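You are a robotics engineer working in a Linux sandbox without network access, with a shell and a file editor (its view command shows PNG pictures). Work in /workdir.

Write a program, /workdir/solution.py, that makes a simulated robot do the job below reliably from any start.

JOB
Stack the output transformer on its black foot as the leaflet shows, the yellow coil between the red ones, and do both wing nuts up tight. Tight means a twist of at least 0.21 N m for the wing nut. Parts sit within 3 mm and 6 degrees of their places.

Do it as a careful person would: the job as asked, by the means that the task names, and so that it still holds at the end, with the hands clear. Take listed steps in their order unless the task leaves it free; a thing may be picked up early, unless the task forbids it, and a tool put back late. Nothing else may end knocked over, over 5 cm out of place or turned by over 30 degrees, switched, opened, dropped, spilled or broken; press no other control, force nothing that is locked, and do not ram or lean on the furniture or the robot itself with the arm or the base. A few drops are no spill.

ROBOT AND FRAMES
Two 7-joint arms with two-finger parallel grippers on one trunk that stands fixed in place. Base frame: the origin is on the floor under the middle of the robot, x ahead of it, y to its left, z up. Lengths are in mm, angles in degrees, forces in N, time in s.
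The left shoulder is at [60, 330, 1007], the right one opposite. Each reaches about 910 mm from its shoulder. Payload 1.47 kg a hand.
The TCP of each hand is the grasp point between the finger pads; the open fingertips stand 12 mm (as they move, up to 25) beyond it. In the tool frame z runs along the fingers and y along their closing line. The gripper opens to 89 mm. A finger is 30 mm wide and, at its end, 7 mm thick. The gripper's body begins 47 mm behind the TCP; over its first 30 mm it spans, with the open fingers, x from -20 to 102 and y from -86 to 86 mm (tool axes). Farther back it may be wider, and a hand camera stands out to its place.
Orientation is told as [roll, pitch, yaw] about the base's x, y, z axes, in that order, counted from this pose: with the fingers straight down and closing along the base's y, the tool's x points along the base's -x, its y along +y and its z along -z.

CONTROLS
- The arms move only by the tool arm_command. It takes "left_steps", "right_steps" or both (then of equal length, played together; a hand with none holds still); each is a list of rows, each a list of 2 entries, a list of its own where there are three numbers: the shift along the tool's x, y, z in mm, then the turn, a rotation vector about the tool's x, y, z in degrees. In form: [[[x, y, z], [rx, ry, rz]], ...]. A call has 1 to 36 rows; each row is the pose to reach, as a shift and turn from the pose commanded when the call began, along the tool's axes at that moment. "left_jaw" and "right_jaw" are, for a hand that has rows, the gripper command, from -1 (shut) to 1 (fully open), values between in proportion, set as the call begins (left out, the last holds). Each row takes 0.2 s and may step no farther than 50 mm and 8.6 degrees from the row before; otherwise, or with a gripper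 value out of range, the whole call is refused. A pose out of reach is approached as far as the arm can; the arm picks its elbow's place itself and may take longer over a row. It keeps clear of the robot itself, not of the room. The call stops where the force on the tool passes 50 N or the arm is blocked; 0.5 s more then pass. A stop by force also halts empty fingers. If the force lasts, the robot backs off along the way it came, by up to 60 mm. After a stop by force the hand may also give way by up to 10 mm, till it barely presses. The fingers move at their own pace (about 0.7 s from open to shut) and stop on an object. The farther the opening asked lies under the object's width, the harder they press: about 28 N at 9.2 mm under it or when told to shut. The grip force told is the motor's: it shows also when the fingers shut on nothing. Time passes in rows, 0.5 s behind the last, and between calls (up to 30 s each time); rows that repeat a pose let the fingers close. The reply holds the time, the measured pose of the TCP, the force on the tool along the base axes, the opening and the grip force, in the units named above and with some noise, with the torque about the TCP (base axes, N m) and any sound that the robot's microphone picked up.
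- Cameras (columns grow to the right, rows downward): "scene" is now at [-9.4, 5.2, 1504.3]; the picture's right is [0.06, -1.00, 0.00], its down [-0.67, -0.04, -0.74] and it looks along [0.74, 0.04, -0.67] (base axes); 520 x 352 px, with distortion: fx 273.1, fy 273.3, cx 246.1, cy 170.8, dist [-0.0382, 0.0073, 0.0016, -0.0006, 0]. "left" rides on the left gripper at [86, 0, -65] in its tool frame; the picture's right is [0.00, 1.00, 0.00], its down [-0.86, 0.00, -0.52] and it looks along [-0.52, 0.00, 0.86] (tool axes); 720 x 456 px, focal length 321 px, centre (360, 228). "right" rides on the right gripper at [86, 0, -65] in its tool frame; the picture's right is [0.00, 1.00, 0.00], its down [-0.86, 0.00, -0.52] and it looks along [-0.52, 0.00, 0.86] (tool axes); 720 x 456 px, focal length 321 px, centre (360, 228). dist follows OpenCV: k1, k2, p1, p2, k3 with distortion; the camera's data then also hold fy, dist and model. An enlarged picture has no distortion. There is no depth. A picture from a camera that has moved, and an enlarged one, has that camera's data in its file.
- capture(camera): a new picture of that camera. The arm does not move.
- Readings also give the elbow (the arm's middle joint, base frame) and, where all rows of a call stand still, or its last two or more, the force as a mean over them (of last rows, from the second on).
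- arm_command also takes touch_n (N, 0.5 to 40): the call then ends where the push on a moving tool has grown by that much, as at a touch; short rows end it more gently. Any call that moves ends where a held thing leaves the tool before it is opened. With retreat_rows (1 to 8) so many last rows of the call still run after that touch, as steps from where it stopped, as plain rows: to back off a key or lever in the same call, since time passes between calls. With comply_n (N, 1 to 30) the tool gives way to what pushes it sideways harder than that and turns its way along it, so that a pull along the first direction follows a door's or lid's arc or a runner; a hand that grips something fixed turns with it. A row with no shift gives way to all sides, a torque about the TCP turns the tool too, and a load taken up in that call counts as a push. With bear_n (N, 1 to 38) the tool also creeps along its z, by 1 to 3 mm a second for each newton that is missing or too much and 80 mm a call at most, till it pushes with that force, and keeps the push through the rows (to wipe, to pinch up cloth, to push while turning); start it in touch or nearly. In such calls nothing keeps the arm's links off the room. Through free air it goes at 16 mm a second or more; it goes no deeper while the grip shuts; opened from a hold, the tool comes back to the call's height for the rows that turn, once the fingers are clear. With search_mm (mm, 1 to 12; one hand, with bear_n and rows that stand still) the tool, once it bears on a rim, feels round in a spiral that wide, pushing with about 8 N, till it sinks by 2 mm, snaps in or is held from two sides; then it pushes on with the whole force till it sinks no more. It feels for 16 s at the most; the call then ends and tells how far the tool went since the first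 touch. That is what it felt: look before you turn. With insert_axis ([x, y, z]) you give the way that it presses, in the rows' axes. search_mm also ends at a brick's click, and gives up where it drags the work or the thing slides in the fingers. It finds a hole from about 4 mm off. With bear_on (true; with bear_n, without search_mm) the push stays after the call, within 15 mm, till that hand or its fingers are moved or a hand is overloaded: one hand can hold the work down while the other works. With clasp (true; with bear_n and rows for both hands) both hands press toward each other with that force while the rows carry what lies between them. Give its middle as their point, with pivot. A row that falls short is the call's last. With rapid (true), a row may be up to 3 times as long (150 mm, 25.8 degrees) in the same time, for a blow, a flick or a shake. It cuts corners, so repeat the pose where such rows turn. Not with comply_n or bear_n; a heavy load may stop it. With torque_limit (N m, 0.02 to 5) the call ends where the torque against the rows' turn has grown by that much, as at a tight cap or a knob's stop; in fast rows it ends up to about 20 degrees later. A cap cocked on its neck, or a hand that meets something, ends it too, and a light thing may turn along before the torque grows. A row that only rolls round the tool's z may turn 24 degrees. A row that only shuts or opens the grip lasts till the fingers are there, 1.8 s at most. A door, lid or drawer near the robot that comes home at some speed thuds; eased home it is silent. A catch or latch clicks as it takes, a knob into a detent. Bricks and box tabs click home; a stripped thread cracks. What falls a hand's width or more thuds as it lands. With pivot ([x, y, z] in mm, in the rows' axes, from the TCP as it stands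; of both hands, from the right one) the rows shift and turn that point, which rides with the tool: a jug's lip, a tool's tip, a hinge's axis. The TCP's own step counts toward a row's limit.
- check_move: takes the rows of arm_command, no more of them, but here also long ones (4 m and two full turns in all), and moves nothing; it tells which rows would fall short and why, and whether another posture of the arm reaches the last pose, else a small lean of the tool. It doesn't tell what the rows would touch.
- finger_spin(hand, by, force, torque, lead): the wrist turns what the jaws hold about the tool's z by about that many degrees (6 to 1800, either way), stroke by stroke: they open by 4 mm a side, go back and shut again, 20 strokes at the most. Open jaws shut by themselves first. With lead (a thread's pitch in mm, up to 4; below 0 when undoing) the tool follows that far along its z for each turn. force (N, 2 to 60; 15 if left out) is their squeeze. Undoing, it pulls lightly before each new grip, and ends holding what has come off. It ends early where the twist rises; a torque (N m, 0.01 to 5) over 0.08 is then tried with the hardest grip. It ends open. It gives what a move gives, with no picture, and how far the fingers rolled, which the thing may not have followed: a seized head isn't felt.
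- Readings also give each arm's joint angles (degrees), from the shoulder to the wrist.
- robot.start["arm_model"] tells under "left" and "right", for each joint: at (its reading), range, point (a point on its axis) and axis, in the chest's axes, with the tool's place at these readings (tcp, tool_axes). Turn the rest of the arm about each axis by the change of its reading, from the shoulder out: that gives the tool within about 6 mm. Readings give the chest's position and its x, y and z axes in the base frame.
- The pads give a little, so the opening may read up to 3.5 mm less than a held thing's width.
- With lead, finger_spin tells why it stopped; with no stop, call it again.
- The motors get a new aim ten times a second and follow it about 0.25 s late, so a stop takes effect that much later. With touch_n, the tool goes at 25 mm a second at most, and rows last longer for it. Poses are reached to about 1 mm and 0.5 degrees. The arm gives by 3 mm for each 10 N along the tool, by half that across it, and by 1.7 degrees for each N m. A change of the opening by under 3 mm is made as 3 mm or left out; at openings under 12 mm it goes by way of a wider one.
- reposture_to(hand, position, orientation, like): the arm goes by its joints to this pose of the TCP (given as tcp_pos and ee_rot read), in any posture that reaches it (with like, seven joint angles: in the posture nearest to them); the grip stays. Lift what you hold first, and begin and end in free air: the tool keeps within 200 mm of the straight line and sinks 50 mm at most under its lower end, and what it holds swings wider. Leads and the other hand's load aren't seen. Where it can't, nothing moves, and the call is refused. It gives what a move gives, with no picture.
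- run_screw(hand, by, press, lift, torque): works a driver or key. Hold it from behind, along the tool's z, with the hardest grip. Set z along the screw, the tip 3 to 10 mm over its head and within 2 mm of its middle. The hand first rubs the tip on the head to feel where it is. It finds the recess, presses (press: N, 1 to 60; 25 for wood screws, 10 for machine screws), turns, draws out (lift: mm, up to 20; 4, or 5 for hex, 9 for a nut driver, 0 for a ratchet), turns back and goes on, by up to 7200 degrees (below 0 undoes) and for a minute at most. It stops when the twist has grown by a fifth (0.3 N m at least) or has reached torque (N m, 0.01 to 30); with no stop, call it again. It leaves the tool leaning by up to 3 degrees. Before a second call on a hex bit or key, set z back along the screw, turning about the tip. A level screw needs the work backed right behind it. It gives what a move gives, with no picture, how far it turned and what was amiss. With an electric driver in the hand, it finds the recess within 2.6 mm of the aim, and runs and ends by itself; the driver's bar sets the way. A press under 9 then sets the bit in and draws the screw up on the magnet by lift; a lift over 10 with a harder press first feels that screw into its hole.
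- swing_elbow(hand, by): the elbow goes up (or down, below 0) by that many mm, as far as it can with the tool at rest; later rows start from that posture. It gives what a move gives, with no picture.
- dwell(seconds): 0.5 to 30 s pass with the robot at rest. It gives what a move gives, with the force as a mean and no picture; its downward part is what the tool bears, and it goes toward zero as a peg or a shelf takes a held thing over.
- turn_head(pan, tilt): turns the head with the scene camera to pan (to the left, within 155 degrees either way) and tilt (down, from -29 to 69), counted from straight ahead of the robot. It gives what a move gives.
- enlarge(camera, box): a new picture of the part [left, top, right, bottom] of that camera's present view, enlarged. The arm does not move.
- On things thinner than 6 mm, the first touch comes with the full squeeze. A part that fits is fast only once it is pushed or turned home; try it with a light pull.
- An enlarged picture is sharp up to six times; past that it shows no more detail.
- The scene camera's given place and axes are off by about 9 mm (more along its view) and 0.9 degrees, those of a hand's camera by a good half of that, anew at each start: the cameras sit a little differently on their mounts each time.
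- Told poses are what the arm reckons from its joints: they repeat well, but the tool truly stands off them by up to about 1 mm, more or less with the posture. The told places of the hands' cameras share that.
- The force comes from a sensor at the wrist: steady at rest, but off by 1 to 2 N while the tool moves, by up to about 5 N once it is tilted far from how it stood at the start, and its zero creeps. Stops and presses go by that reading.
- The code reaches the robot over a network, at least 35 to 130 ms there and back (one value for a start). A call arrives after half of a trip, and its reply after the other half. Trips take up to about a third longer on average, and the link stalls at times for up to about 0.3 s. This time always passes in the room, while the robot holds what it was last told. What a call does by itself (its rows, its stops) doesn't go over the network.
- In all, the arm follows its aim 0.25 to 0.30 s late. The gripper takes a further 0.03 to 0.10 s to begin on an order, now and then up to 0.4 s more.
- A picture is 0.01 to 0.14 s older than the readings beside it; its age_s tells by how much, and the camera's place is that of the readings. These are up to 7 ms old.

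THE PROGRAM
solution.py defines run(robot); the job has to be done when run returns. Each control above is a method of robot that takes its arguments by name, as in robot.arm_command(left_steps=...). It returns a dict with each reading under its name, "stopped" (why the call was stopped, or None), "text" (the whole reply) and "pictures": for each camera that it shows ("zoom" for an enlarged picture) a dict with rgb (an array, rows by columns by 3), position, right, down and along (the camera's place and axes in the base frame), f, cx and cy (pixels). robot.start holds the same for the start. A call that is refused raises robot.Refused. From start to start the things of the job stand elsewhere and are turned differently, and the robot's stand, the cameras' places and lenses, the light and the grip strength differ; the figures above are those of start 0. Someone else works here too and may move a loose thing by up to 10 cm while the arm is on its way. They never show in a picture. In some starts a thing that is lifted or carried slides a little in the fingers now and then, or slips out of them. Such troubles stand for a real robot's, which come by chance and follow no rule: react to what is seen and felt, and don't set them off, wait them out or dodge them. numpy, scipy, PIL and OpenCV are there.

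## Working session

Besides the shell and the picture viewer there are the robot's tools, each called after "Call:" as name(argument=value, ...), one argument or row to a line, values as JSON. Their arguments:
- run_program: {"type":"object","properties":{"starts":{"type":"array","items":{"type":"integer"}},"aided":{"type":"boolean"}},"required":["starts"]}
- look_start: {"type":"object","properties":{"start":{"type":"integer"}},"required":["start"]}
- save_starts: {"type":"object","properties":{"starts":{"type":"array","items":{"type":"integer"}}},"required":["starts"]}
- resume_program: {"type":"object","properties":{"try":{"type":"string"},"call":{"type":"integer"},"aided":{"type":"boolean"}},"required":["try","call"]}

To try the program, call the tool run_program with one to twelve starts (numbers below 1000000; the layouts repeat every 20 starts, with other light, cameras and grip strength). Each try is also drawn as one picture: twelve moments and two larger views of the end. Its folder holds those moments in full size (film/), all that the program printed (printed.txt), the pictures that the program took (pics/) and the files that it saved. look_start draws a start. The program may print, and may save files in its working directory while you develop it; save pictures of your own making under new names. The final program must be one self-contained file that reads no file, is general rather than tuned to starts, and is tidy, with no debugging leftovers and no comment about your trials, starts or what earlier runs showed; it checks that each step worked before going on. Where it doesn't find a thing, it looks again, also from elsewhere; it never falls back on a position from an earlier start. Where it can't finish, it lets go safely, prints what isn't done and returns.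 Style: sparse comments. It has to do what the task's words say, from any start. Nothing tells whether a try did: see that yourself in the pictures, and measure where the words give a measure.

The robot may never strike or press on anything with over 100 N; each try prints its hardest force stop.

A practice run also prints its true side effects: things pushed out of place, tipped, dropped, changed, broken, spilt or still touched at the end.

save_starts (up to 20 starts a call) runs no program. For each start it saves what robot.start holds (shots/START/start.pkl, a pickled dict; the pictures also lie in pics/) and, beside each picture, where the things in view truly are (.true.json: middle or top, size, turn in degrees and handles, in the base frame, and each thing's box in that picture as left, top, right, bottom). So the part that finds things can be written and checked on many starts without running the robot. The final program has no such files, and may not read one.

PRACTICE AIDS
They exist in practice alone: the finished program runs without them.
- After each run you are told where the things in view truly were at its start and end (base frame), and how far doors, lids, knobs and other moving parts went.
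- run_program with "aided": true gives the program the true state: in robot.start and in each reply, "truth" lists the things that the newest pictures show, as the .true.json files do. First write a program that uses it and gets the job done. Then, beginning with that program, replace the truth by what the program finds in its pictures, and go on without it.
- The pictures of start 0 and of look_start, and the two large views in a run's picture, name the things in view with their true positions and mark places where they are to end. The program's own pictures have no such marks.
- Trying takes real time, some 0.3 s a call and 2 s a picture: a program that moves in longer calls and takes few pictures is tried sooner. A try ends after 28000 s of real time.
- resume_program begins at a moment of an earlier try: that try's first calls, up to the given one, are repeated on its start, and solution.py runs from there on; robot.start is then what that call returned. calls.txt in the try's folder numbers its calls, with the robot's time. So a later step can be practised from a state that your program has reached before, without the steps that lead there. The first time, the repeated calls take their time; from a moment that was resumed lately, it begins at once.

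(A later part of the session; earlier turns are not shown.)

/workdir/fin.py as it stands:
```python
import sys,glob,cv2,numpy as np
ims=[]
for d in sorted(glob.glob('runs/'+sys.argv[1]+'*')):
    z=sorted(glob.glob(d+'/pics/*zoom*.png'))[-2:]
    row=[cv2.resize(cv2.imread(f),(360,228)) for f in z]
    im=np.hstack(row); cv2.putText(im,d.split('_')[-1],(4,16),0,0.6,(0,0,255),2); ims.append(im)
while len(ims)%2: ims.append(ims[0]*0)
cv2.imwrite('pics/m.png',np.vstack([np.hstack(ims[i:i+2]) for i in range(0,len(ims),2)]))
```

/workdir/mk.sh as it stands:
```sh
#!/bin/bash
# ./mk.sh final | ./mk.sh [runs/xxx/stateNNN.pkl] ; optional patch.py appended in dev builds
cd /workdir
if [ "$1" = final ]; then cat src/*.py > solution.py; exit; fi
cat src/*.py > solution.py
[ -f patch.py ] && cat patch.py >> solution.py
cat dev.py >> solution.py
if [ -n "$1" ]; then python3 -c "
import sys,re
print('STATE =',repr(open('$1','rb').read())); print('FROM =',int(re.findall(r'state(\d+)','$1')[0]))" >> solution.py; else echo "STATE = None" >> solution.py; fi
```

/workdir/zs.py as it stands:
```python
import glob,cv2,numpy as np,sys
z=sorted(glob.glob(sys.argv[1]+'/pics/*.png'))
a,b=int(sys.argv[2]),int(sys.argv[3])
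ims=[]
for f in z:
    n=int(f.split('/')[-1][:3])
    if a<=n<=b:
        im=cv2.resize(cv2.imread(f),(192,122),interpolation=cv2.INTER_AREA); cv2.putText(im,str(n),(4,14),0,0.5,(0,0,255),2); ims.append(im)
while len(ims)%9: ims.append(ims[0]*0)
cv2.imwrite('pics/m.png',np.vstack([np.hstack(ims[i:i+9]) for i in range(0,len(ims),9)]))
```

```bash
cd /workdir && ./mk.sh final && cp solution.py final_v8.txt && diff final_v7.txt final_v8.txt; awk 'length>120' solution.py; python3 -c "import solution"
```

```text
198a199,204
> def stud_tip():
>     s = Shape()
>     s.ring(0, 0, 0, 1.98, 24)
>     return s
> 
> 
632a639,646
> def fit_screwed(view, nut, others):
>     """Fits a nut on its stud; gives the share, and how far the stud's tip stands out of the nut."""
>     snap([view], nut, others, lattice(spread(1.6, 0.8), spread(1.6, 0.8), spread(5, 1), rz=spread(90, 5)), 0.7)
>     share = refine([(view, nut)], {nut: (nut.T, [1, 1, 2, 0.3, 0.3, 10])}, others)
>     tip, heights = Body(stud_tip(), level(nut.T) @ step(z=NUT.height)), np.arange(-1, 8, 0.2)
>     return share, heights[view.contrast(tip, (), lattice(z=heights), 0.15).argmax()]
> 
> 
1585,1587c1599,1600
<         snap([view], nut, self.stack, lattice(spread(0.6, 0.6), spread(0.6, 0.6), spread(5, 1), rz=spread(90, 5)), 0.7)
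<         prior = step(*stud[:2, 3], nut.T[2, 3], rz=yaw_of(nut.T))
<         if refine([(view, nut)], {nut: (prior, [0.3, 0.3, 2, 0.3, 0.3, 10])}, self.stack) < SURE:
---
>         share, seen = fit_screwed(view, nut, self.stack)
>         if share < SURE:
1589,1592c1602,1604
<         seen = stud[2, 3] - nut.T[2, 3]
<         if abs(seen - nut.travel) > 2.5:
<             nut.travel = seen if seen > 2 else 0.0
<         nut.T = at_height(nut.T, stud[2, 3] - nut.travel)
---
>         if abs(min(seen, FREE_RUN) - min(nut.travel, FREE_RUN)) > 2:
>             nut.travel = seen if seen > 0.5 else 0.0
>         nut.T = step(*stud[:2, 3], stud[2, 3] - nut.travel, rz=yaw_of(nut.T))
```

Call:
run_program(
  starts=[412,413,414,415,416,417,418,419,420,421,422,423],
)

```text
start 412: the program ran to its end; ended at 730 s after 430 calls; force stops 0; side effects: none; picture: runs/064_start412/film.png
truly, at the start (base frame, mm): three-legged iron core middle [756.0, 170.0, 782.0], turned -90.0 degrees; red coil middle [706.0, 305.0, 763.0], turned -90.0 degrees; yellow coil middle [788.0, 305.0, 763.0], turned -90.0 degrees; red coil middle [624.0, 305.0, 763.0], turned -90.0 degrees; iron bar middle [656.0, 170.0, 771.0], turned -90.0 degrees; steel clamp channel middle [711.0, -260.0, 768.0], turned -90.0 degrees; terminal strip middle [781.0, -260.0, 770.0], turned -90.0 degrees; white collar middle [641.0, -230.0, 764.0], turned -90.0 degrees; white collar middle [641.0, -290.0, 764.0], turned -90.0 degrees; wing nut middle [691.0, -410.0, 766.0], turned -20.0 degrees; wing nut middle [771.0, -410.0, 766.0], turned 10.0 degrees
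truly, at the end (base frame, mm): three-legged iron core middle [696.0, -51.0, 786.0], turned -91.0 degrees; red coil middle [697.0, -51.0, 804.0], turned -91.0 degrees; yellow coil middle [697.0, -51.0, 792.0], turned -90.0 degrees; red coil middle [697.0, -52.0, 780.0], turned -91.0 degrees; iron bar middle [696.0, -50.0, 818.0], turned -90.0 degrees; steel clamp channel middle [696.0, -51.0, 821.0], turned -90.0 degrees; terminal strip middle [696.0, -51.0, 846.0], turned -90.0 degrees; white collar middle [697.0, 3.0, 834.0], turned -60.0 degrees; white collar middle [696.0, -104.0, 834.0], turned -60.0 degrees; wing nut middle [696.0, 3.0, 854.0], turned -27.0 degrees; teal t-shirt middle [684.0, 491.0, 789.0], its own corners (two of the hem, then the upper outer ends) [[692.0, 398.0, 748.0], [665.0, 502.0, 747.0], [813.0, 411.0, 757.0], [624.0, 422.0, 746.0]], the middle of its top edge [716.0, 602.0, 750.0], 12% lying open; folded teal t-shirt middle [707.0, -633.0, 774.0], turned -89.0 degrees; folded teal t-shirt middle [713.0, -628.0, 754.0], turned -91.0 degrees; transformer foot middle [696.0, -51.0, 808.0], turned -91.0 degrees; transformer board middle [686.0, -50.0, 758.0], turned -90.0 degrees

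start 413: the program ran to its end; ended at 718 s after 422 calls; force stops 0; side effects: none; picture: runs/064_start413/film.png
truly, at the start (base frame, mm): three-legged iron core middle [756.0, 170.0, 782.0], turned -90.0 degrees; red coil middle [706.0, 305.0, 763.0], turned -90.0 degrees; yellow coil middle [788.0, 305.0, 763.0], turned -90.0 degrees; red coil middle [624.0, 305.0, 763.0], turned -90.0 degrees; iron bar middle [656.0, 170.0, 771.0], turned -90.0 degrees; steel clamp channel middle [711.0, -260.0, 768.0], turned -90.0 degrees; terminal strip middle [781.0, -260.0, 770.0], turned -90.0 degrees; white collar middle [641.0, -230.0, 764.0], turned -90.0 degrees; white collar middle [641.0, -290.0, 764.0], turned -90.0 degrees; wing nut middle [691.0, -410.0, 766.0], turned -20.0 degrees; wing nut middle [771.0, -410.0, 766.0], turned 10.0 degrees; transformer foot middle [696.0, -50.0, 808.0], turned -90.0 degrees; transformer board middle [686.0, -50.0, 758.0], turned -90.0 degrees
truly, at the end (base frame, mm): three-legged iron core middle [695.0, -50.0, 786.0], turned -90.0 degrees; red coil middle [695.0, -51.0, 804.0], turned -90.0 degrees; yellow coil middle [696.0, -51.0, 792.0], turned -90.0 degrees; red coil middle [696.0, -51.0, 780.0], turned -90.0 degrees; iron bar middle [695.0, -51.0, 818.0], turned -90.0 degrees; steel clamp channel middle [695.0, -51.0, 821.0], turned -90.0 degrees; terminal strip middle [696.0, -51.0, 846.0], turned -90.0 degrees; wing nut middle [696.0, 3.0, 854.0], turned -28.0 degrees; teal t-shirt middle [684.0, 491.0, 789.0], its own corners (two of the hem, then the upper outer ends) [[692.0, 398.0, 748.0], [665.0, 502.0, 747.0], [813.0, 411.0, 757.0], [624.0, 422.0, 746.0]], the middle of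 its top edge [716.0, 602.0, 750.0], 12% lying open; folded teal t-shirt middle [707.0, -633.0, 774.0], turned -89.0 degrees; folded teal t-shirt middle [713.0, -628.0, 754.0], turned -91.0 degrees; transformer foot middle [696.0, -51.0, 808.0], turned -90.0 degrees; transformer board middle [686.0, -50.0, 758.0], turned -90.0 degrees

start 414: the program ran to its end; ended at 893 s after 498 calls; force stops 0; side effects: none; picture: runs/064_start414/film.png
truly, at the start (base frame, mm): three-legged iron core middle [756.0, 170.0, 782.0], turned -90.0 degrees; red coil middle [706.0, 305.0, 763.0], turned -90.0 degrees; yellow coil middle [788.0, 305.0, 763.0], turned -90.0 degrees; red coil middle [624.0, 305.0, 763.0], turned -90.0 degrees; iron bar middle [656.0, 170.0, 771.0], turned -90.0 degrees; steel clamp channel middle [711.0, -260.0, 768.0], turned -90.0 degrees; terminal strip middle [781.0, -260.0, 770.0], turned -90.0 degrees; white collar middle [641.0, -230.0, 764.0], turned -90.0 degrees; white collar middle [641.0, -290.0, 764.0], turned -90.0 degrees; wing nut middle [691.0, -410.0, 766.0], turned -20.0 degrees; wing nut middle [771.0, -410.0, 766.0], turned 10.0 degrees; teal t-shirt middle [684.0, 491.0, 789.0], its own corners (two of the hem, then the upper outer ends) [[692.0, 398.0, 748.0], [665.0, 502.0, 747.0], [813.0, 411.0, 757.0], [624.0, 422.0, 746.0]], the middle of its top edge [716.0, 602.0, 750.0], 12% lying open; transformer foot middle [696.0, -50.0, 808.0], turned -90.0 degrees; transformer board middle [686.0, -50.0, 758.0], turned -90.0 degrees
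truly, at the end (base frame, mm): three-legged iron core middle [696.0, -51.0, 786.0], turned -90.0 degrees; red coil middle [695.0, -51.0, 780.0], turned -90.0 degrees; yellow coil middle [695.0, -52.0, 792.0], turned -90.0 degrees; red coil middle [695.0, -51.0, 804.0], turned -90.0 degrees; steel clamp channel middle [696.0, -50.0, 821.0], turned -91.0 degrees; terminal strip middle [697.0, -50.0, 846.0], turned -91.0 degrees; white collar middle [697.0, 4.0, 834.0], turned -78.0 degrees; wing nut middle [696.0, 3.0, 854.0], turned 92.0 degrees; teal t-shirt middle [684.0, 491.0, 789.0], its own corners (two of the hem, then the upper outer ends) [[692.0, 398.0, 748.0], [665.0, 502.0, 747.0], [813.0, 411.0, 757.0], [624.0, 422.0, 746.0]], the middle of its top edge [716.0, 602.0, 750.0], 12% lying open; folded teal t-shirt middle [707.0, -633.0, 774.0], turned -89.0 degrees; folded teal t-shirt middle [713.0, -628.0, 754.0], turned -91.0 degrees; transformer foot middle [696.0, -51.0, 808.0], turned -91.0 degrees; transformer board middle [686.0, -50.0, 758.0], turned -90.0 degrees

start 415: the program ran to its end; ended at 851 s after 471 calls; force stops 0; side effects: none; picture: runs/064_start415/film.png
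truly, at the start (base frame, mm): three-legged iron core middle [756.0, 170.0, 782.0], turned -90.0 degrees; red coil middle [706.0, 305.0, 763.0], turned -90.0 degrees; yellow coil middle [788.0, 305.0, 763.0], turned -90.0 degrees; red coil middle [624.0, 305.0, 763.0], turned -90.0 degrees; iron bar middle [656.0, 170.0, 771.0], turned -90.0 degrees; steel clamp channel middle [711.0, -260.0, 768.0], turned -90.0 degrees; terminal strip middle [781.0, -260.0, 770.0], turned -90.0 degrees; white collar middle [641.0, -230.0, 764.0], turned -90.0 degrees; white collar middle [641.0, -290.0, 764.0], turned -90.0 degrees; wing nut middle [691.0, -410.0, 766.0], turned -20.0 degrees; wing nut middle [771.0, -410.0, 766.0], turned 10.0 degrees; transformer foot middle [696.0, -50.0, 808.0], turned -90.0 degrees; transformer board middle [686.0, -50.0, 758.0], turned -90.0 degrees; teal t-shirt middle [684.0, 491.0, 789.0], its own corners (two of the hem, then the upper outer ends) [[692.0, 398.0, 748.0], [665.0, 502.0, 747.0], [813.0, 411.0, 757.0], [624.0, 422.0, 746.0]], the middle of its top edge [716.0, 602.0, 750.0], 12% lying open; folded teal t-shirt middle [707.0, -633.0, 774.0], turned -89.0 degrees; folded teal t-shirt middle [713.0, -628.0, 754.0], turned -91.0 degrees
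truly, at the end (base frame, mm): three-legged iron core middle [695.0, -50.0, 786.0], turned -91.0 degrees; red coil middle [696.0, -49.0, 780.0], turned -90.0 degrees; yellow coil middle [695.0, -49.0, 792.0], turned -90.0 degrees; red coil middle [695.0, -50.0, 804.0], turned -90.0 degrees; iron bar middle [696.0, -51.0, 818.0], turned -90.0 degrees; steel clamp channel middle [696.0, -50.0, 821.0], turned -91.0 degrees; terminal strip middle [697.0, -50.0, 846.0], turned -90.0 degrees; wing nut middle [696.0, 4.0, 854.0], turned -26.0 degrees; teal t-shirt middle [684.0, 491.0, 789.0], its own corners (two of the hem, then the upper outer ends) [[692.0, 398.0, 748.0], [665.0, 502.0, 747.0], [813.0, 411.0, 757.0], [624.0, 422.0, 746.0]], the middle of its top edge [716.0, 602.0, 750.0], 12% lying open; folded teal t-shirt middle [707.0, -633.0, 774.0], turned -89.0 degrees; folded teal t-shirt middle [713.0, -628.0, 754.0], turned -91.0 degrees; transformer foot middle [696.0, -50.0, 808.0], turned -91.0 degrees; transformer board middle [686.0, -50.0, 758.0], turned -90.0 degrees

start 416: the program ran to its end; ended at 890 s after 507 calls; force stops 0; side effects: none; picture: runs/064_start416/film.png
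truly, at the start (base frame, mm): three-legged iron core middle [756.0, 170.0, 782.0], turned -90.0 degrees; red coil middle [706.0, 305.0, 763.0], turned -90.0 degrees; yellow coil middle [788.0, 305.0, 763.0], turned -90.0 degrees; red coil middle [624.0, 305.0, 763.0], turned -90.0 degrees; iron bar middle [656.0, 170.0, 771.0], turned -90.0 degrees; steel clamp channel middle [711.0, -260.0, 768.0], turned -90.0 degrees; terminal strip middle [781.0, -260.0, 770.0], turned -90.0 degrees; white collar middle [641.0, -230.0, 764.0], turned -90.0 degrees; white collar middle [641.0, -290.0, 764.0], turned -90.0 degrees; wing nut middle [691.0, -410.0, 766.0], turned -20.0 degrees; wing nut middle [771.0, -410.0, 766.0], turned 10.0 degrees
truly, at the end (base frame, mm): three-legged iron core middle [695.0, -51.0, 786.0], turned -90.0 degrees; red coil middle [695.0, -51.0, 780.0], turned -90.0 degrees; yellow coil middle [695.0, -51.0, 792.0], turned -90.0 degrees; red coil middle [696.0, -51.0, 804.0], turned -90.0 degrees; iron bar middle [696.0, -50.0, 818.0], turned -90.0 degrees; steel clamp channel middle [696.0, -50.0, 821.0], turned -90.0 degrees; terminal strip middle [696.0, -50.0, 846.0], turned -90.0 degrees; white collar middle [696.0, 4.0, 834.0], turned -82.0 degrees; wing nut middle [696.0, 4.0, 854.0], turned 87.0 degrees; teal t-shirt middle [684.0, 491.0, 789.0], its own corners (two of the hem, then the upper outer ends) [[692.0, 398.0, 748.0], [665.0, 502.0, 747.0], [813.0, 411.0, 757.0], [624.0, 422.0, 746.0]], the middle of its top edge [716.0, 602.0, 750.0], 12% lying open; folded teal t-shirt middle [707.0, -633.0, 774.0], turned -89.0 degrees; folded teal t-shirt middle [713.0, -628.0, 754.0], turned -91.0 degrees; transformer foot middle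 [696.0, -50.0, 808.0], turned -90.0 degrees; transformer board middle [686.0, -50.0, 758.0], turned -90.0 degrees

start 417: the program ran to its end; ended at 777 s after 451 calls; force stops 0; side effects: none; picture: runs/064_start417/film.png
truly, at the start (base frame, mm): three-legged iron core middle [756.0, 170.0, 782.0], turned -90.0 degrees; red coil middle [706.0, 305.0, 763.0], turned -90.0 degrees; yellow coil middle [788.0, 305.0, 763.0], turned -90.0 degrees; red coil middle [624.0, 305.0, 763.0], turned -90.0 degrees; iron bar middle [656.0, 170.0, 771.0], turned -90.0 degrees; steel clamp channel middle [711.0, -260.0, 768.0], turned -90.0 degrees; terminal strip middle [781.0, -260.0, 770.0], turned -90.0 degrees; white collar middle [641.0, -230.0, 764.0], turned -90.0 degrees; white collar middle [641.0, -290.0, 764.0], turned -90.0 degrees; wing nut middle [771.0, -410.0, 766.0], turned 10.0 degrees; teal t-shirt middle [684.0, 491.0, 789.0], its own corners (two of the hem, then the upper outer ends) [[692.0, 398.0, 748.0], [665.0, 502.0, 747.0], [813.0, 411.0, 757.0], [624.0, 422.0, 746.0]], the middle of its top edge [716.0, 602.0, 750.0], 12% lying open
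truly, at the end (base frame, mm): three-legged iron core middle [696.0, -51.0, 786.0], turned -90.0 degrees; red coil middle [697.0, -51.0, 804.0], turned -90.0 degrees; yellow coil middle [697.0, -52.0, 792.0], turned -90.0 degrees; red coil middle [696.0, -52.0, 780.0], turned -90.0 degrees; iron bar middle [696.0, -51.0, 818.0], turned -90.0 degrees; steel clamp channel middle [696.0, -50.0, 821.0], turned -91.0 degrees; terminal strip middle [696.0, -51.0, 846.0], turned -90.0 degrees; wing nut middle [696.0, 3.0, 854.0], turned -28.0 degrees; teal t-shirt middle [684.0, 491.0, 789.0], its own corners (two of the hem, then the upper outer ends) [[692.0, 398.0, 748.0], [665.0, 502.0, 747.0], [813.0, 411.0, 757.0], [624.0, 422.0, 746.0]], the middle of its top edge [716.0, 602.0, 750.0], 12% lying open; folded teal t-shirt middle [707.0, -633.0, 774.0], turned -89.0 degrees; folded teal t-shirt middle [713.0, -628.0, 754.0], turned -91.0 degrees; transformer foot middle [696.0, -51.0, 808.0], turned -91.0 degrees; transformer board middle [686.0, -50.0, 758.0], turned -90.0 degrees

start 418: the program ran to its end; ended at 730 s after 424 calls; force stops 0; side effects: none; picture: runs/064_start418/film.png
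truly, at the start (base frame, mm): three-legged iron core middle [756.0, 170.0, 782.0], turned -90.0 degrees; red coil middle [706.0, 305.0, 763.0], turned -90.0 degrees; yellow coil middle [788.0, 305.0, 763.0], turned -90.0 degrees; red coil middle [624.0, 305.0, 763.0], turned -90.0 degrees; iron bar middle [656.0, 170.0, 771.0], turned -90.0 degrees; steel clamp channel middle [711.0, -260.0, 768.0], turned -90.0 degrees; terminal strip middle [781.0, -260.0, 770.0], turned -90.0 degrees; white collar middle [641.0, -230.0, 764.0], turned -90.0 degrees; white collar middle [641.0, -290.0, 764.0], turned -90.0 degrees; wing nut middle [771.0, -410.0, 766.0], turned 10.0 degrees
truly, at the end (base frame, mm): three-legged iron core middle [696.0, -51.0, 786.0], turned -90.0 degrees; red coil middle [696.0, -52.0, 780.0], turned -90.0 degrees; yellow coil middle [696.0, -51.0, 792.0], turned -90.0 degrees; red coil middle [696.0, -51.0, 804.0], turned -90.0 degrees; iron bar middle [696.0, -51.0, 818.0], turned -91.0 degrees; steel clamp channel middle [696.0, -51.0, 821.0], turned -91.0 degrees; terminal strip middle [697.0, -51.0, 846.0], turned -90.0 degrees; white collar middle [697.0, 3.0, 834.0], turned -61.0 degrees; white collar middle [696.0, -104.0, 834.0], turned -60.0 degrees; wing nut middle [697.0, 3.0, 854.0], turned -28.0 degrees; teal t-shirt middle [684.0, 491.0, 789.0], its own corners (two of the hem, then the upper outer ends) [[692.0, 398.0, 748.0], [665.0, 502.0, 747.0], [813.0, 411.0, 757.0], [624.0, 422.0, 746.0]], the middle of its top edge [716.0, 602.0, 750.0], 12% lying open; folded teal t-shirt middle [707.0, -633.0, 774.0], turned -89.0 degrees; folded teal t-shirt middle [713.0, -628.0, 754.0], turned -91.0 degrees; transformer foot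 middle [696.0, -51.0, 808.0], turned -91.0 degrees; transformer board middle [686.0, -50.0, 758.0], turned -90.0 degrees

start 419: the program ran to its end; ended at 762 s after 422 calls; force stops 0; side effects: none; picture: runs/064_start419/film.png
truly, at the start (base frame, mm): three-legged iron core middle [756.0, 170.0, 782.0], turned -90.0 degrees; red coil middle [706.0, 305.0, 763.0], turned -90.0 degrees; yellow coil middle [788.0, 305.0, 763.0], turned -90.0 degrees; red coil middle [624.0, 305.0, 763.0], turned -90.0 degrees; iron bar middle [656.0, 170.0, 771.0], turned -90.0 degrees; steel clamp channel middle [711.0, -260.0, 768.0], turned -90.0 degrees; terminal strip middle [781.0, -260.0, 770.0], turned -90.0 degrees; white collar middle [641.0, -230.0, 764.0], turned -90.0 degrees; white collar middle [641.0, -290.0, 764.0], turned -90.0 degrees; wing nut middle [691.0, -410.0, 766.0], turned -20.0 degrees; wing nut middle [771.0, -410.0, 766.0], turned 10.0 degrees; teal t-shirt middle [684.0, 491.0, 789.0], its own corners (two of the hem, then the upper outer ends) [[692.0, 398.0, 748.0], [665.0, 502.0, 747.0], [813.0, 411.0, 757.0], [624.0, 422.0, 746.0]], the middle of its top edge [716.0, 602.0, 750.0], 12% lying open
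truly, at the end (base frame, mm): three-legged iron core middle [696.0, -51.0, 786.0], turned -91.0 degrees; red coil middle [697.0, -51.0, 780.0], turned -91.0 degrees; yellow coil middle [697.0, -51.0, 792.0], turned -91.0 degrees; red coil middle [696.0, -51.0, 804.0], turned -91.0 degrees; iron bar middle [696.0, -51.0, 818.0], turned -91.0 degrees; steel clamp channel middle [697.0, -51.0, 821.0], turned -91.0 degrees; terminal strip middle [697.0, -51.0, 846.0], turned -91.0 degrees; white collar middle [697.0, 3.0, 834.0], turned -62.0 degrees; wing nut middle [695.0, -105.0, 854.0], turned -53.0 degrees; wing nut middle [696.0, 3.0, 854.0], turned -51.0 degrees; teal t-shirt middle [684.0, 491.0, 789.0], its own corners (two of the hem, then the upper outer ends) [[692.0, 398.0, 748.0], [665.0, 502.0, 747.0], [813.0, 411.0, 757.0], [624.0, 422.0, 746.0]], the middle of its top edge [716.0, 602.0, 750.0], 12% lying open; folded teal t-shirt middle [707.0, -633.0, 774.0], turned -89.0 degrees; folded teal t-shirt middle [713.0, -628.0, 754.0], turned -91.0 degrees; transformer foot middle [696.0, -51.0, 808.0], turned -91.0 degrees; transformer board middle [686.0, -50.0, 758.0], turned -90.0 degrees

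start 420: the program ran to its end; ended at 826 s after 458 calls; force stops 0; side effects: none; picture: runs/064_start420/film.png
truly, at the start (base frame, mm): three-legged iron core middle [756.0, 170.0, 782.0], turned -90.0 degrees; red coil middle [706.0, 305.0, 763.0], turned -90.0 degrees; yellow coil middle [788.0, 305.0, 763.0], turned -90.0 degrees; red coil middle [624.0, 305.0, 763.0], turned -90.0 degrees; iron bar middle [656.0, 170.0, 771.0], turned -90.0 degrees; steel clamp channel middle [711.0, -260.0, 768.0], turned -90.0 degrees; terminal strip middle [781.0, -260.0, 770.0], turned -90.0 degrees; white collar middle [641.0, -230.0, 764.0], turned -90.0 degrees; white collar middle [641.0, -290.0, 764.0], turned -90.0 degrees; wing nut middle [691.0, -410.0, 766.0], turned -20.0 degrees; wing nut middle [771.0, -410.0, 766.0], turned 10.0 degrees
truly, at the end (base frame, mm): three-legged iron core middle [696.0, -51.0, 786.0], turned -90.0 degrees; red coil middle [696.0, -51.0, 780.0], turned -90.0 degrees; yellow coil middle [697.0, -51.0, 792.0], turned -90.0 degrees; red coil middle [697.0, -51.0, 804.0], turned -90.0 degrees; iron bar middle [696.0, -51.0, 818.0], turned -91.0 degrees; steel clamp channel middle [695.0, -51.0, 821.0], turned -91.0 degrees; terminal strip middle [697.0, -50.0, 846.0], turned -90.0 degrees; wing nut middle [695.0, -105.0, 854.0], turned -64.0 degrees; teal t-shirt middle [684.0, 491.0, 789.0], its own corners (two of the hem, then the upper outer ends) [[692.0, 398.0, 748.0], [665.0, 502.0, 747.0], [813.0, 411.0, 757.0], [624.0, 422.0, 746.0]], the middle of its top edge [716.0, 602.0, 750.0], 12% lying open; folded teal t-shirt middle [707.0, -633.0, 774.0], turned -89.0 degrees; folded teal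 t-shirt middle [713.0, -628.0, 754.0], turned -91.0 degrees; transformer foot middle [696.0, -51.0, 808.0], turned -91.0 degrees; transformer board middle [686.0, -50.0, 758.0], turned -90.0 degrees

start 421: the program ran to its end; ended at 791 s after 437 calls; force stops 0; side effects: none; picture: runs/064_start421/film.png
truly, at the start (base frame, mm): three-legged iron core middle [756.0, 170.0, 782.0], turned -90.0 degrees; red coil middle [706.0, 305.0, 763.0], turned -90.0 degrees; yellow coil middle [788.0, 305.0, 763.0], turned -90.0 degrees; red coil middle [624.0, 305.0, 763.0], turned -90.0 degrees; iron bar middle [656.0, 170.0, 771.0], turned -90.0 degrees; steel clamp channel middle [711.0, -260.0, 768.0], turned -90.0 degrees; terminal strip middle [781.0, -260.0, 770.0], turned -90.0 degrees; white collar middle [641.0, -230.0, 764.0], turned -90.0 degrees; white collar middle [641.0, -290.0, 764.0], turned -90.0 degrees; wing nut middle [691.0, -410.0, 766.0], turned -20.0 degrees; wing nut middle [771.0, -410.0, 766.0], turned 10.0 degrees
truly, at the end (base frame, mm): three-legged iron core middle [696.0, -51.0, 786.0], turned -90.0 degrees; red coil middle [696.0, -52.0, 804.0], turned -90.0 degrees; yellow coil middle [696.0, -52.0, 792.0], turned -90.0 degrees; red coil middle [696.0, -52.0, 780.0], turned -90.0 degrees; iron bar middle [697.0, -51.0, 818.0], turned -91.0 degrees; steel clamp channel middle [697.0, -50.0, 821.0], turned -91.0 degrees; terminal strip middle [697.0, -50.0, 846.0], turned -91.0 degrees; wing nut middle [697.0, 3.0, 854.0], turned -30.0 degrees; wing nut middle [695.0, -105.0, 854.0], turned -58.0 degrees; teal t-shirt middle [684.0, 491.0, 789.0], its own corners (two of the hem, then the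 upper outer ends) [[692.0, 398.0, 748.0], [665.0, 502.0, 747.0], [813.0, 411.0, 757.0], [624.0, 422.0, 746.0]], the middle of its top edge [716.0, 602.0, 750.0], 12% lying open; folded teal t-shirt middle [707.0, -633.0, 774.0], turned -89.0 degrees; folded teal t-shirt middle [713.0, -628.0, 754.0], turned -91.0 degrees; transformer foot middle [696.0, -51.0, 808.0], turned -91.0 degrees; transformer board middle [686.0, -50.0, 758.0], turned -90.0 degrees

start 422: the program ran to its end; ended at 751 s after 429 calls; force stops 0; side effects: none; picture: runs/064_start422/film.png
truly, at the start (base frame, mm): three-legged iron core middle [756.0, 170.0, 782.0], turned -90.0 degrees; red coil middle [706.0, 305.0, 763.0], turned -90.0 degrees; yellow coil middle [788.0, 305.0, 763.0], turned -90.0 degrees; red coil middle [624.0, 305.0, 763.0], turned -90.0 degrees; iron bar middle [656.0, 170.0, 771.0], turned -90.0 degrees; steel clamp channel middle [711.0, -260.0, 768.0], turned -90.0 degrees; terminal strip middle [781.0, -260.0, 770.0], turned -90.0 degrees; white collar middle [641.0, -230.0, 764.0], turned -90.0 degrees; white collar middle [641.0, -290.0, 764.0], turned -90.0 degrees; wing nut middle [691.0, -410.0, 766.0], turned -20.0 degrees; wing nut middle [771.0, -410.0, 766.0], turned 10.0 degrees
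truly, at the end (base frame, mm): three-legged iron core middle [695.0, -51.0, 786.0], turned -91.0 degrees; red coil middle [696.0, -51.0, 780.0], turned -91.0 degrees; yellow coil middle [696.0, -51.0, 792.0], turned -90.0 degrees; red coil middle [696.0, -51.0, 804.0], turned -90.0 degrees; iron bar middle [696.0, -51.0, 818.0], turned -91.0 degrees; steel clamp channel middle [696.0, -50.0, 821.0], turned -91.0 degrees; terminal strip middle [696.0, -51.0, 846.0], turned -90.0 degrees; white collar middle [697.0, 3.0, 834.0], turned -60.0 degrees; white collar middle [696.0, -104.0, 834.0], turned -61.0 degrees; wing nut middle [696.0, 3.0, 854.0], turned -52.0 degrees; teal t-shirt middle [684.0, 491.0, 789.0], its own corners (two of the hem, then the upper outer ends) [[692.0, 398.0, 748.0], [665.0, 502.0, 747.0], [813.0, 411.0, 757.0], [624.0, 422.0, 746.0]], the middle of its top edge [716.0, 602.0, 750.0], 12% lying open; folded teal t-shirt middle [707.0, -633.0, 774.0], turned -89.0 degrees; folded teal t-shirt middle [713.0, -628.0, 754.0], turned -91.0 degrees; transformer foot middle [696.0, -51.0, 808.0], turned -90.0 degrees; transformer board middle [686.0, -50.0, 758.0], turned -90.0 degrees

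start 423: the program ran to its end; ended at 745 s after 424 calls; force stops 0; side effects: none; picture: runs/064_start423/film.png
truly, at the start (base frame, mm): three-legged iron core middle [756.0, 170.0, 782.0], turned -90.0 degrees; red coil middle [706.0, 305.0, 763.0], turned -90.0 degrees; yellow coil middle [788.0, 305.0, 763.0], turned -90.0 degrees; red coil middle [624.0, 305.0, 763.0], turned -90.0 degrees; iron bar middle [656.0, 170.0, 771.0], turned -90.0 degrees; steel clamp channel middle [711.0, -260.0, 768.0], turned -90.0 degrees; terminal strip middle [781.0, -260.0, 770.0], turned -90.0 degrees; white collar middle [641.0, -230.0, 764.0], turned -90.0 degrees; white collar middle [641.0, -290.0, 764.0], turned -90.0 degrees; wing nut middle [691.0, -410.0, 766.0], turned -20.0 degrees; wing nut middle [771.0, -410.0, 766.0], turned 10.0 degrees
truly, at the end (base frame, mm): three-legged iron core middle [696.0, -50.0, 786.0], turned -90.0 degrees; red coil middle [697.0, -51.0, 804.0], turned -90.0 degrees; yellow coil middle [696.0, -50.0, 792.0], turned -90.0 degrees; red coil middle [696.0, -51.0, 780.0], turned -90.0 degrees; iron bar middle [696.0, -50.0, 818.0], turned -90.0 degrees; steel clamp channel middle [697.0, -50.0, 821.0], turned -91.0 degrees; terminal strip middle [697.0, -51.0, 846.0], turned -90.0 degrees; white collar middle [696.0, -105.0, 834.0], turned -62.0 degrees; wing nut middle [696.0, 4.0, 854.0], turned -26.0 degrees; teal t-shirt middle [684.0, 491.0, 789.0], its own corners (two of the hem, then the upper outer ends) [[692.0, 398.0, 748.0], [665.0, 502.0, 747.0], [813.0, 411.0, 757.0], [624.0, 422.0, 746.0]], the middle of its top edge [716.0, 602.0, 750.0], 12% lying open; folded teal t-shirt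 middle [707.0, -633.0, 774.0], turned -89.0 degrees; folded teal t-shirt middle [713.0, -628.0, 754.0], turned -91.0 degrees; transformer foot middle [696.0, -50.0, 808.0], turned -91.0 degrees; transformer board middle [686.0, -50.0, 758.0], turned -90.0 degrees
```

```bash
cd /workdir && wc -c runs/064*/printed.txt | tail -1; python3 fin.py 064 && cp pics/m.png pics/fin.png; python3 - <<'E'
import glob,cv2,numpy as np
rows=[]
for d in sorted(glob.glob('runs/064*')):
    z=sorted(glob.glob(d+'/pics/*.png'))[3:]
    full=[i for i,f in enumerate(z) if 'zoom' not in f and int(f.split('/')[-1][:3])>24]
    print(d,len(z),[z[i].split('/')[-1] for i in full])
    for i in full:
        ims=[]
        for f in z[i-2:i+7]:
            im=cv2.resize(cv2.imread(f),(192,122),interpolation=cv2.INTER_AREA); cv2.putText(im,d[-3:]+':'+f.split('/')[-1][:3],(4,14),0,0.5,(0,0,255),2); ims.append(im)
        rows.append(np.hstack(ims))
cv2.imwrite('pics/ex.png',np.vstack(rows))
E
```

```text
0 total
runs/064_start412 59 []
runs/064_start413 55 []
runs/064_start414 75 ['090_left.png', '114_left.png', '251_left.png']
runs/064_start415 70 ['025_right.png', '028_left.png', '031_right.png', '034_left.png', '110_left.png']
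runs/064_start416 74 ['027_right.png', '094_left.png', '231_right.png']
runs/064_start417 64 ['078_left.png', '103_left.png']
runs/064_start418 58 []
runs/064_start419 57 []
runs/064_start420 58 []
runs/064_start421 62 ['063_left.png']
runs/064_start422 58 []
runs/064_start423 55 []
```

View /workdir/pics/fin.png

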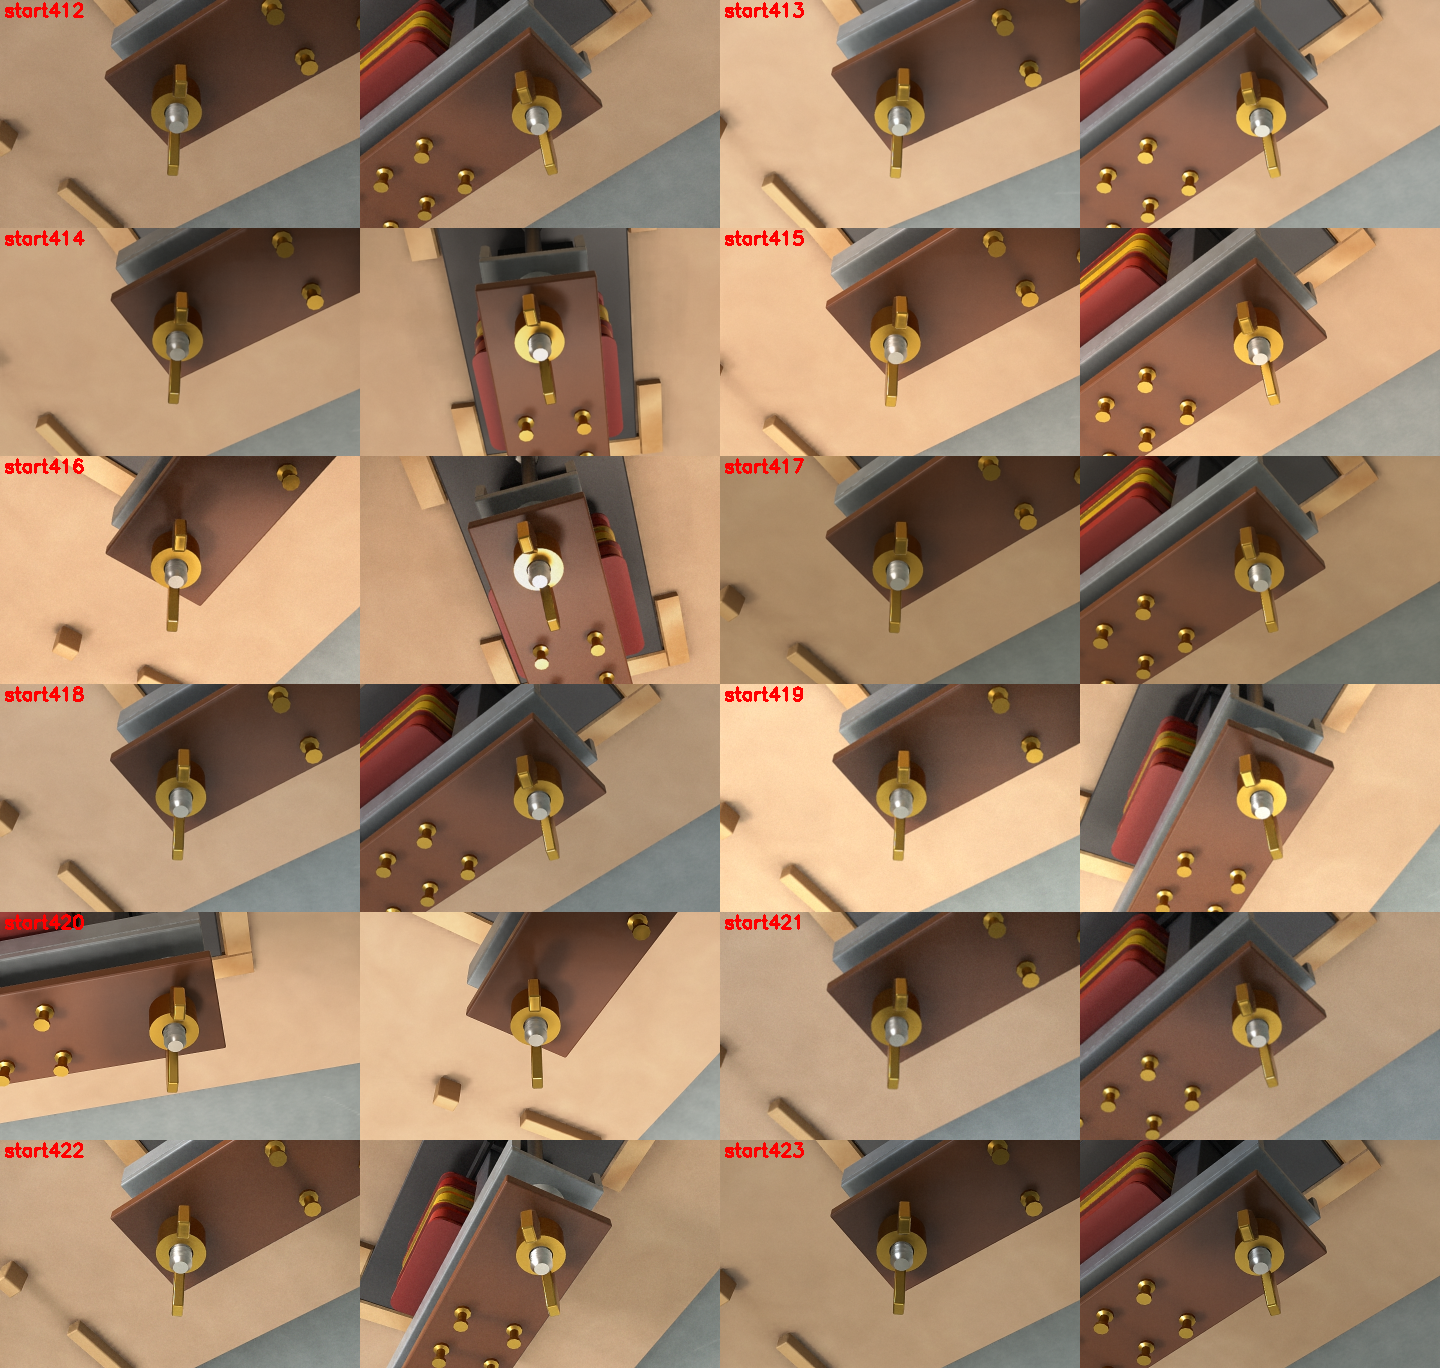

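View /workdir/pics/ex.png

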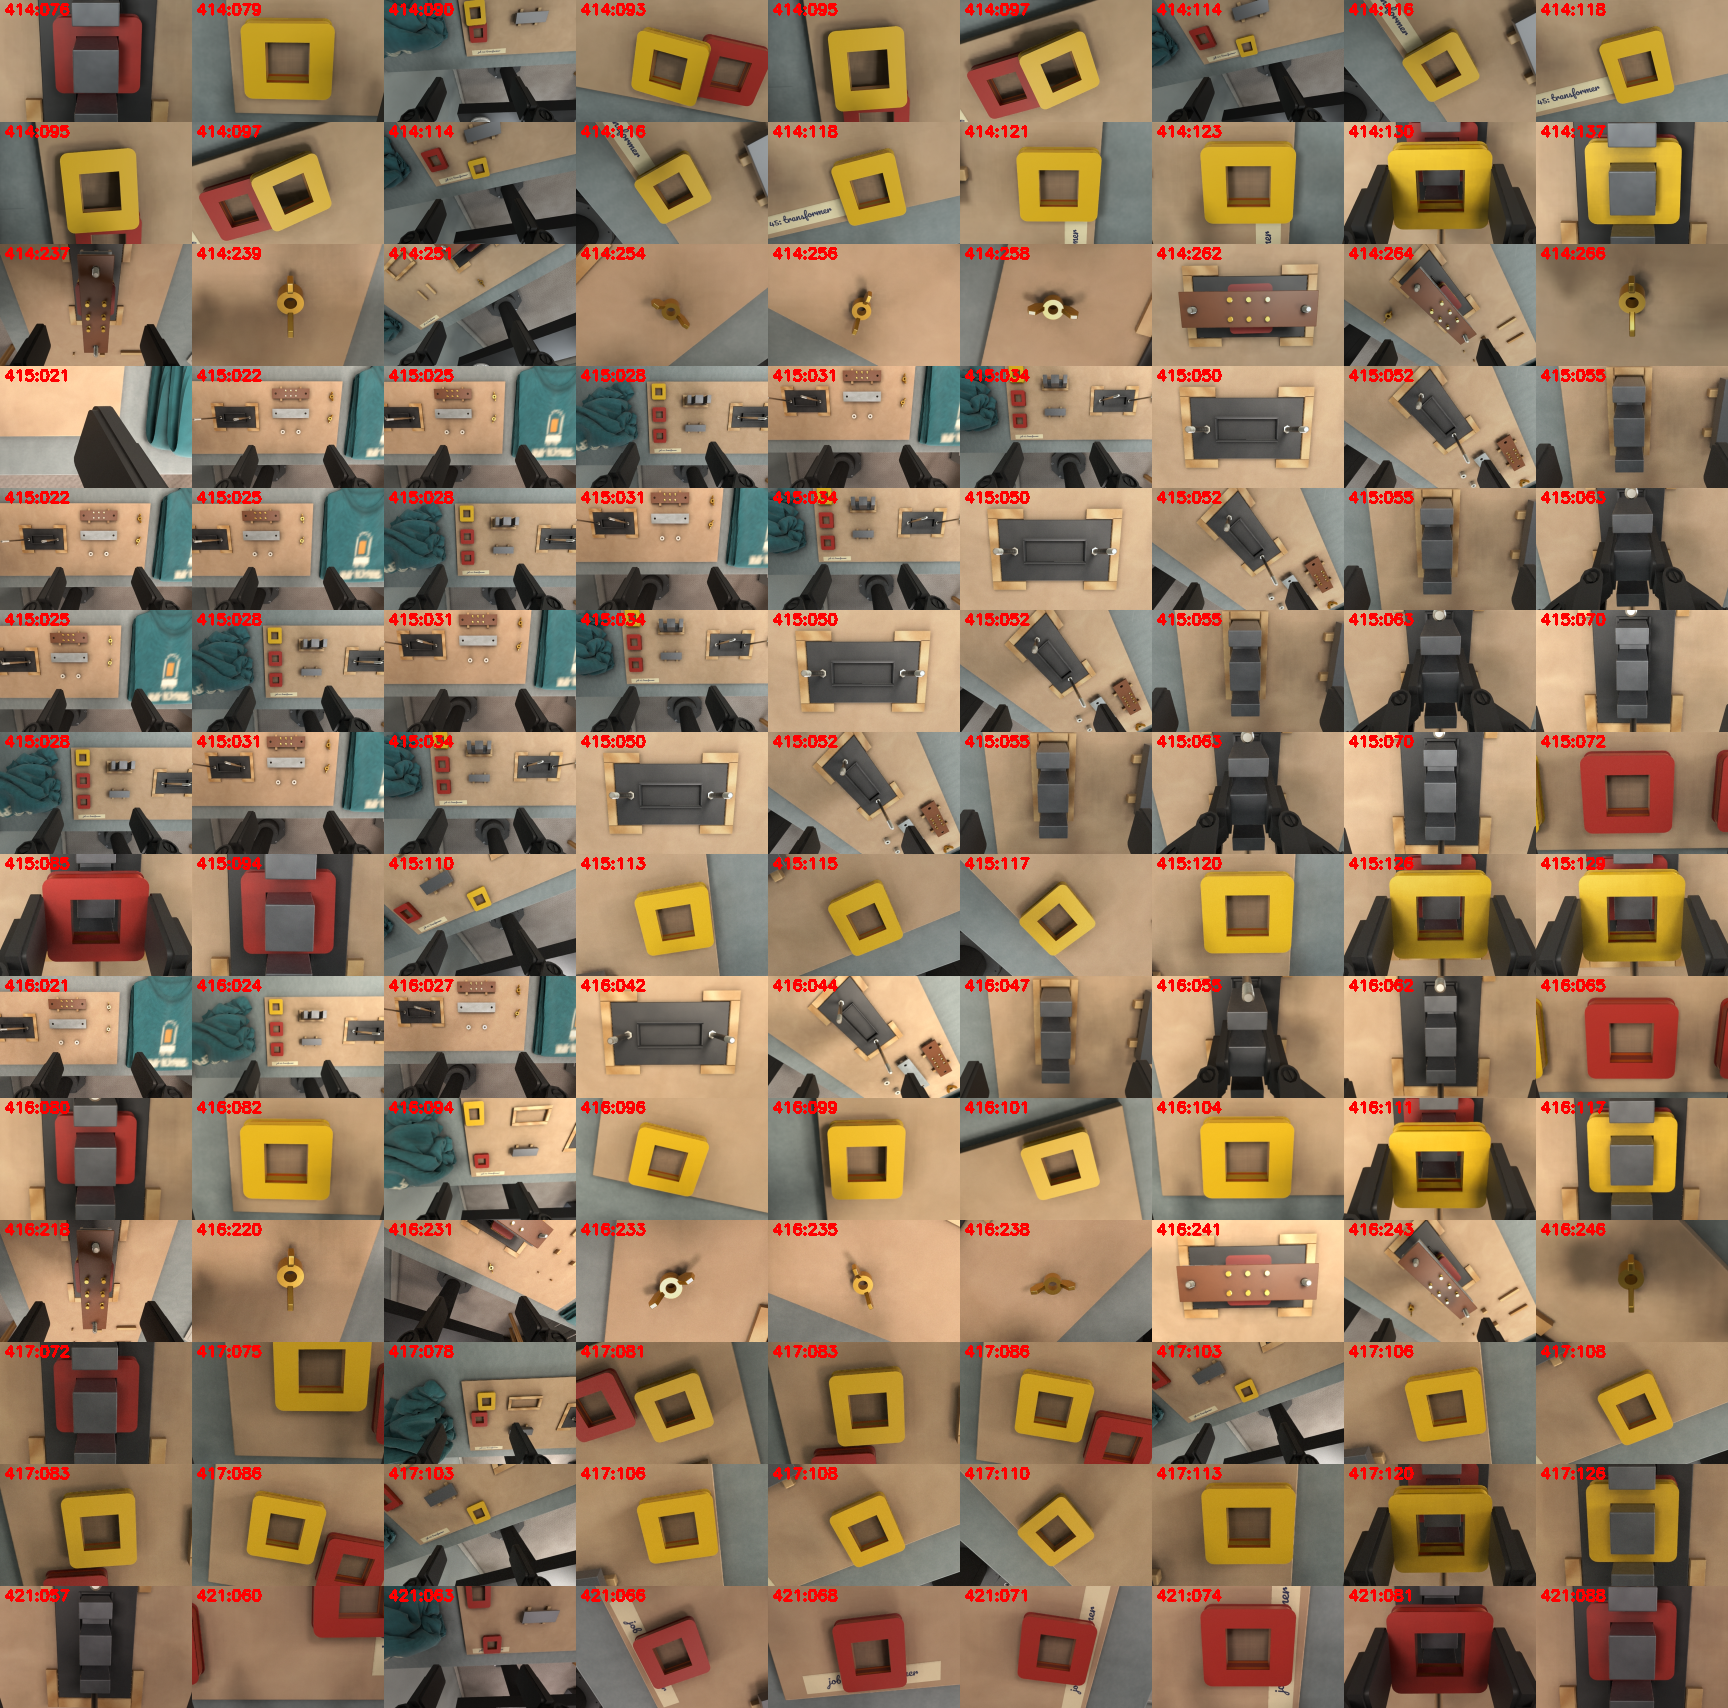

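```bash
cd /workdir; cmp solution.py final_v8.txt && python3 zs.py runs/064_start414 135 240
```

```text
(no output)
```

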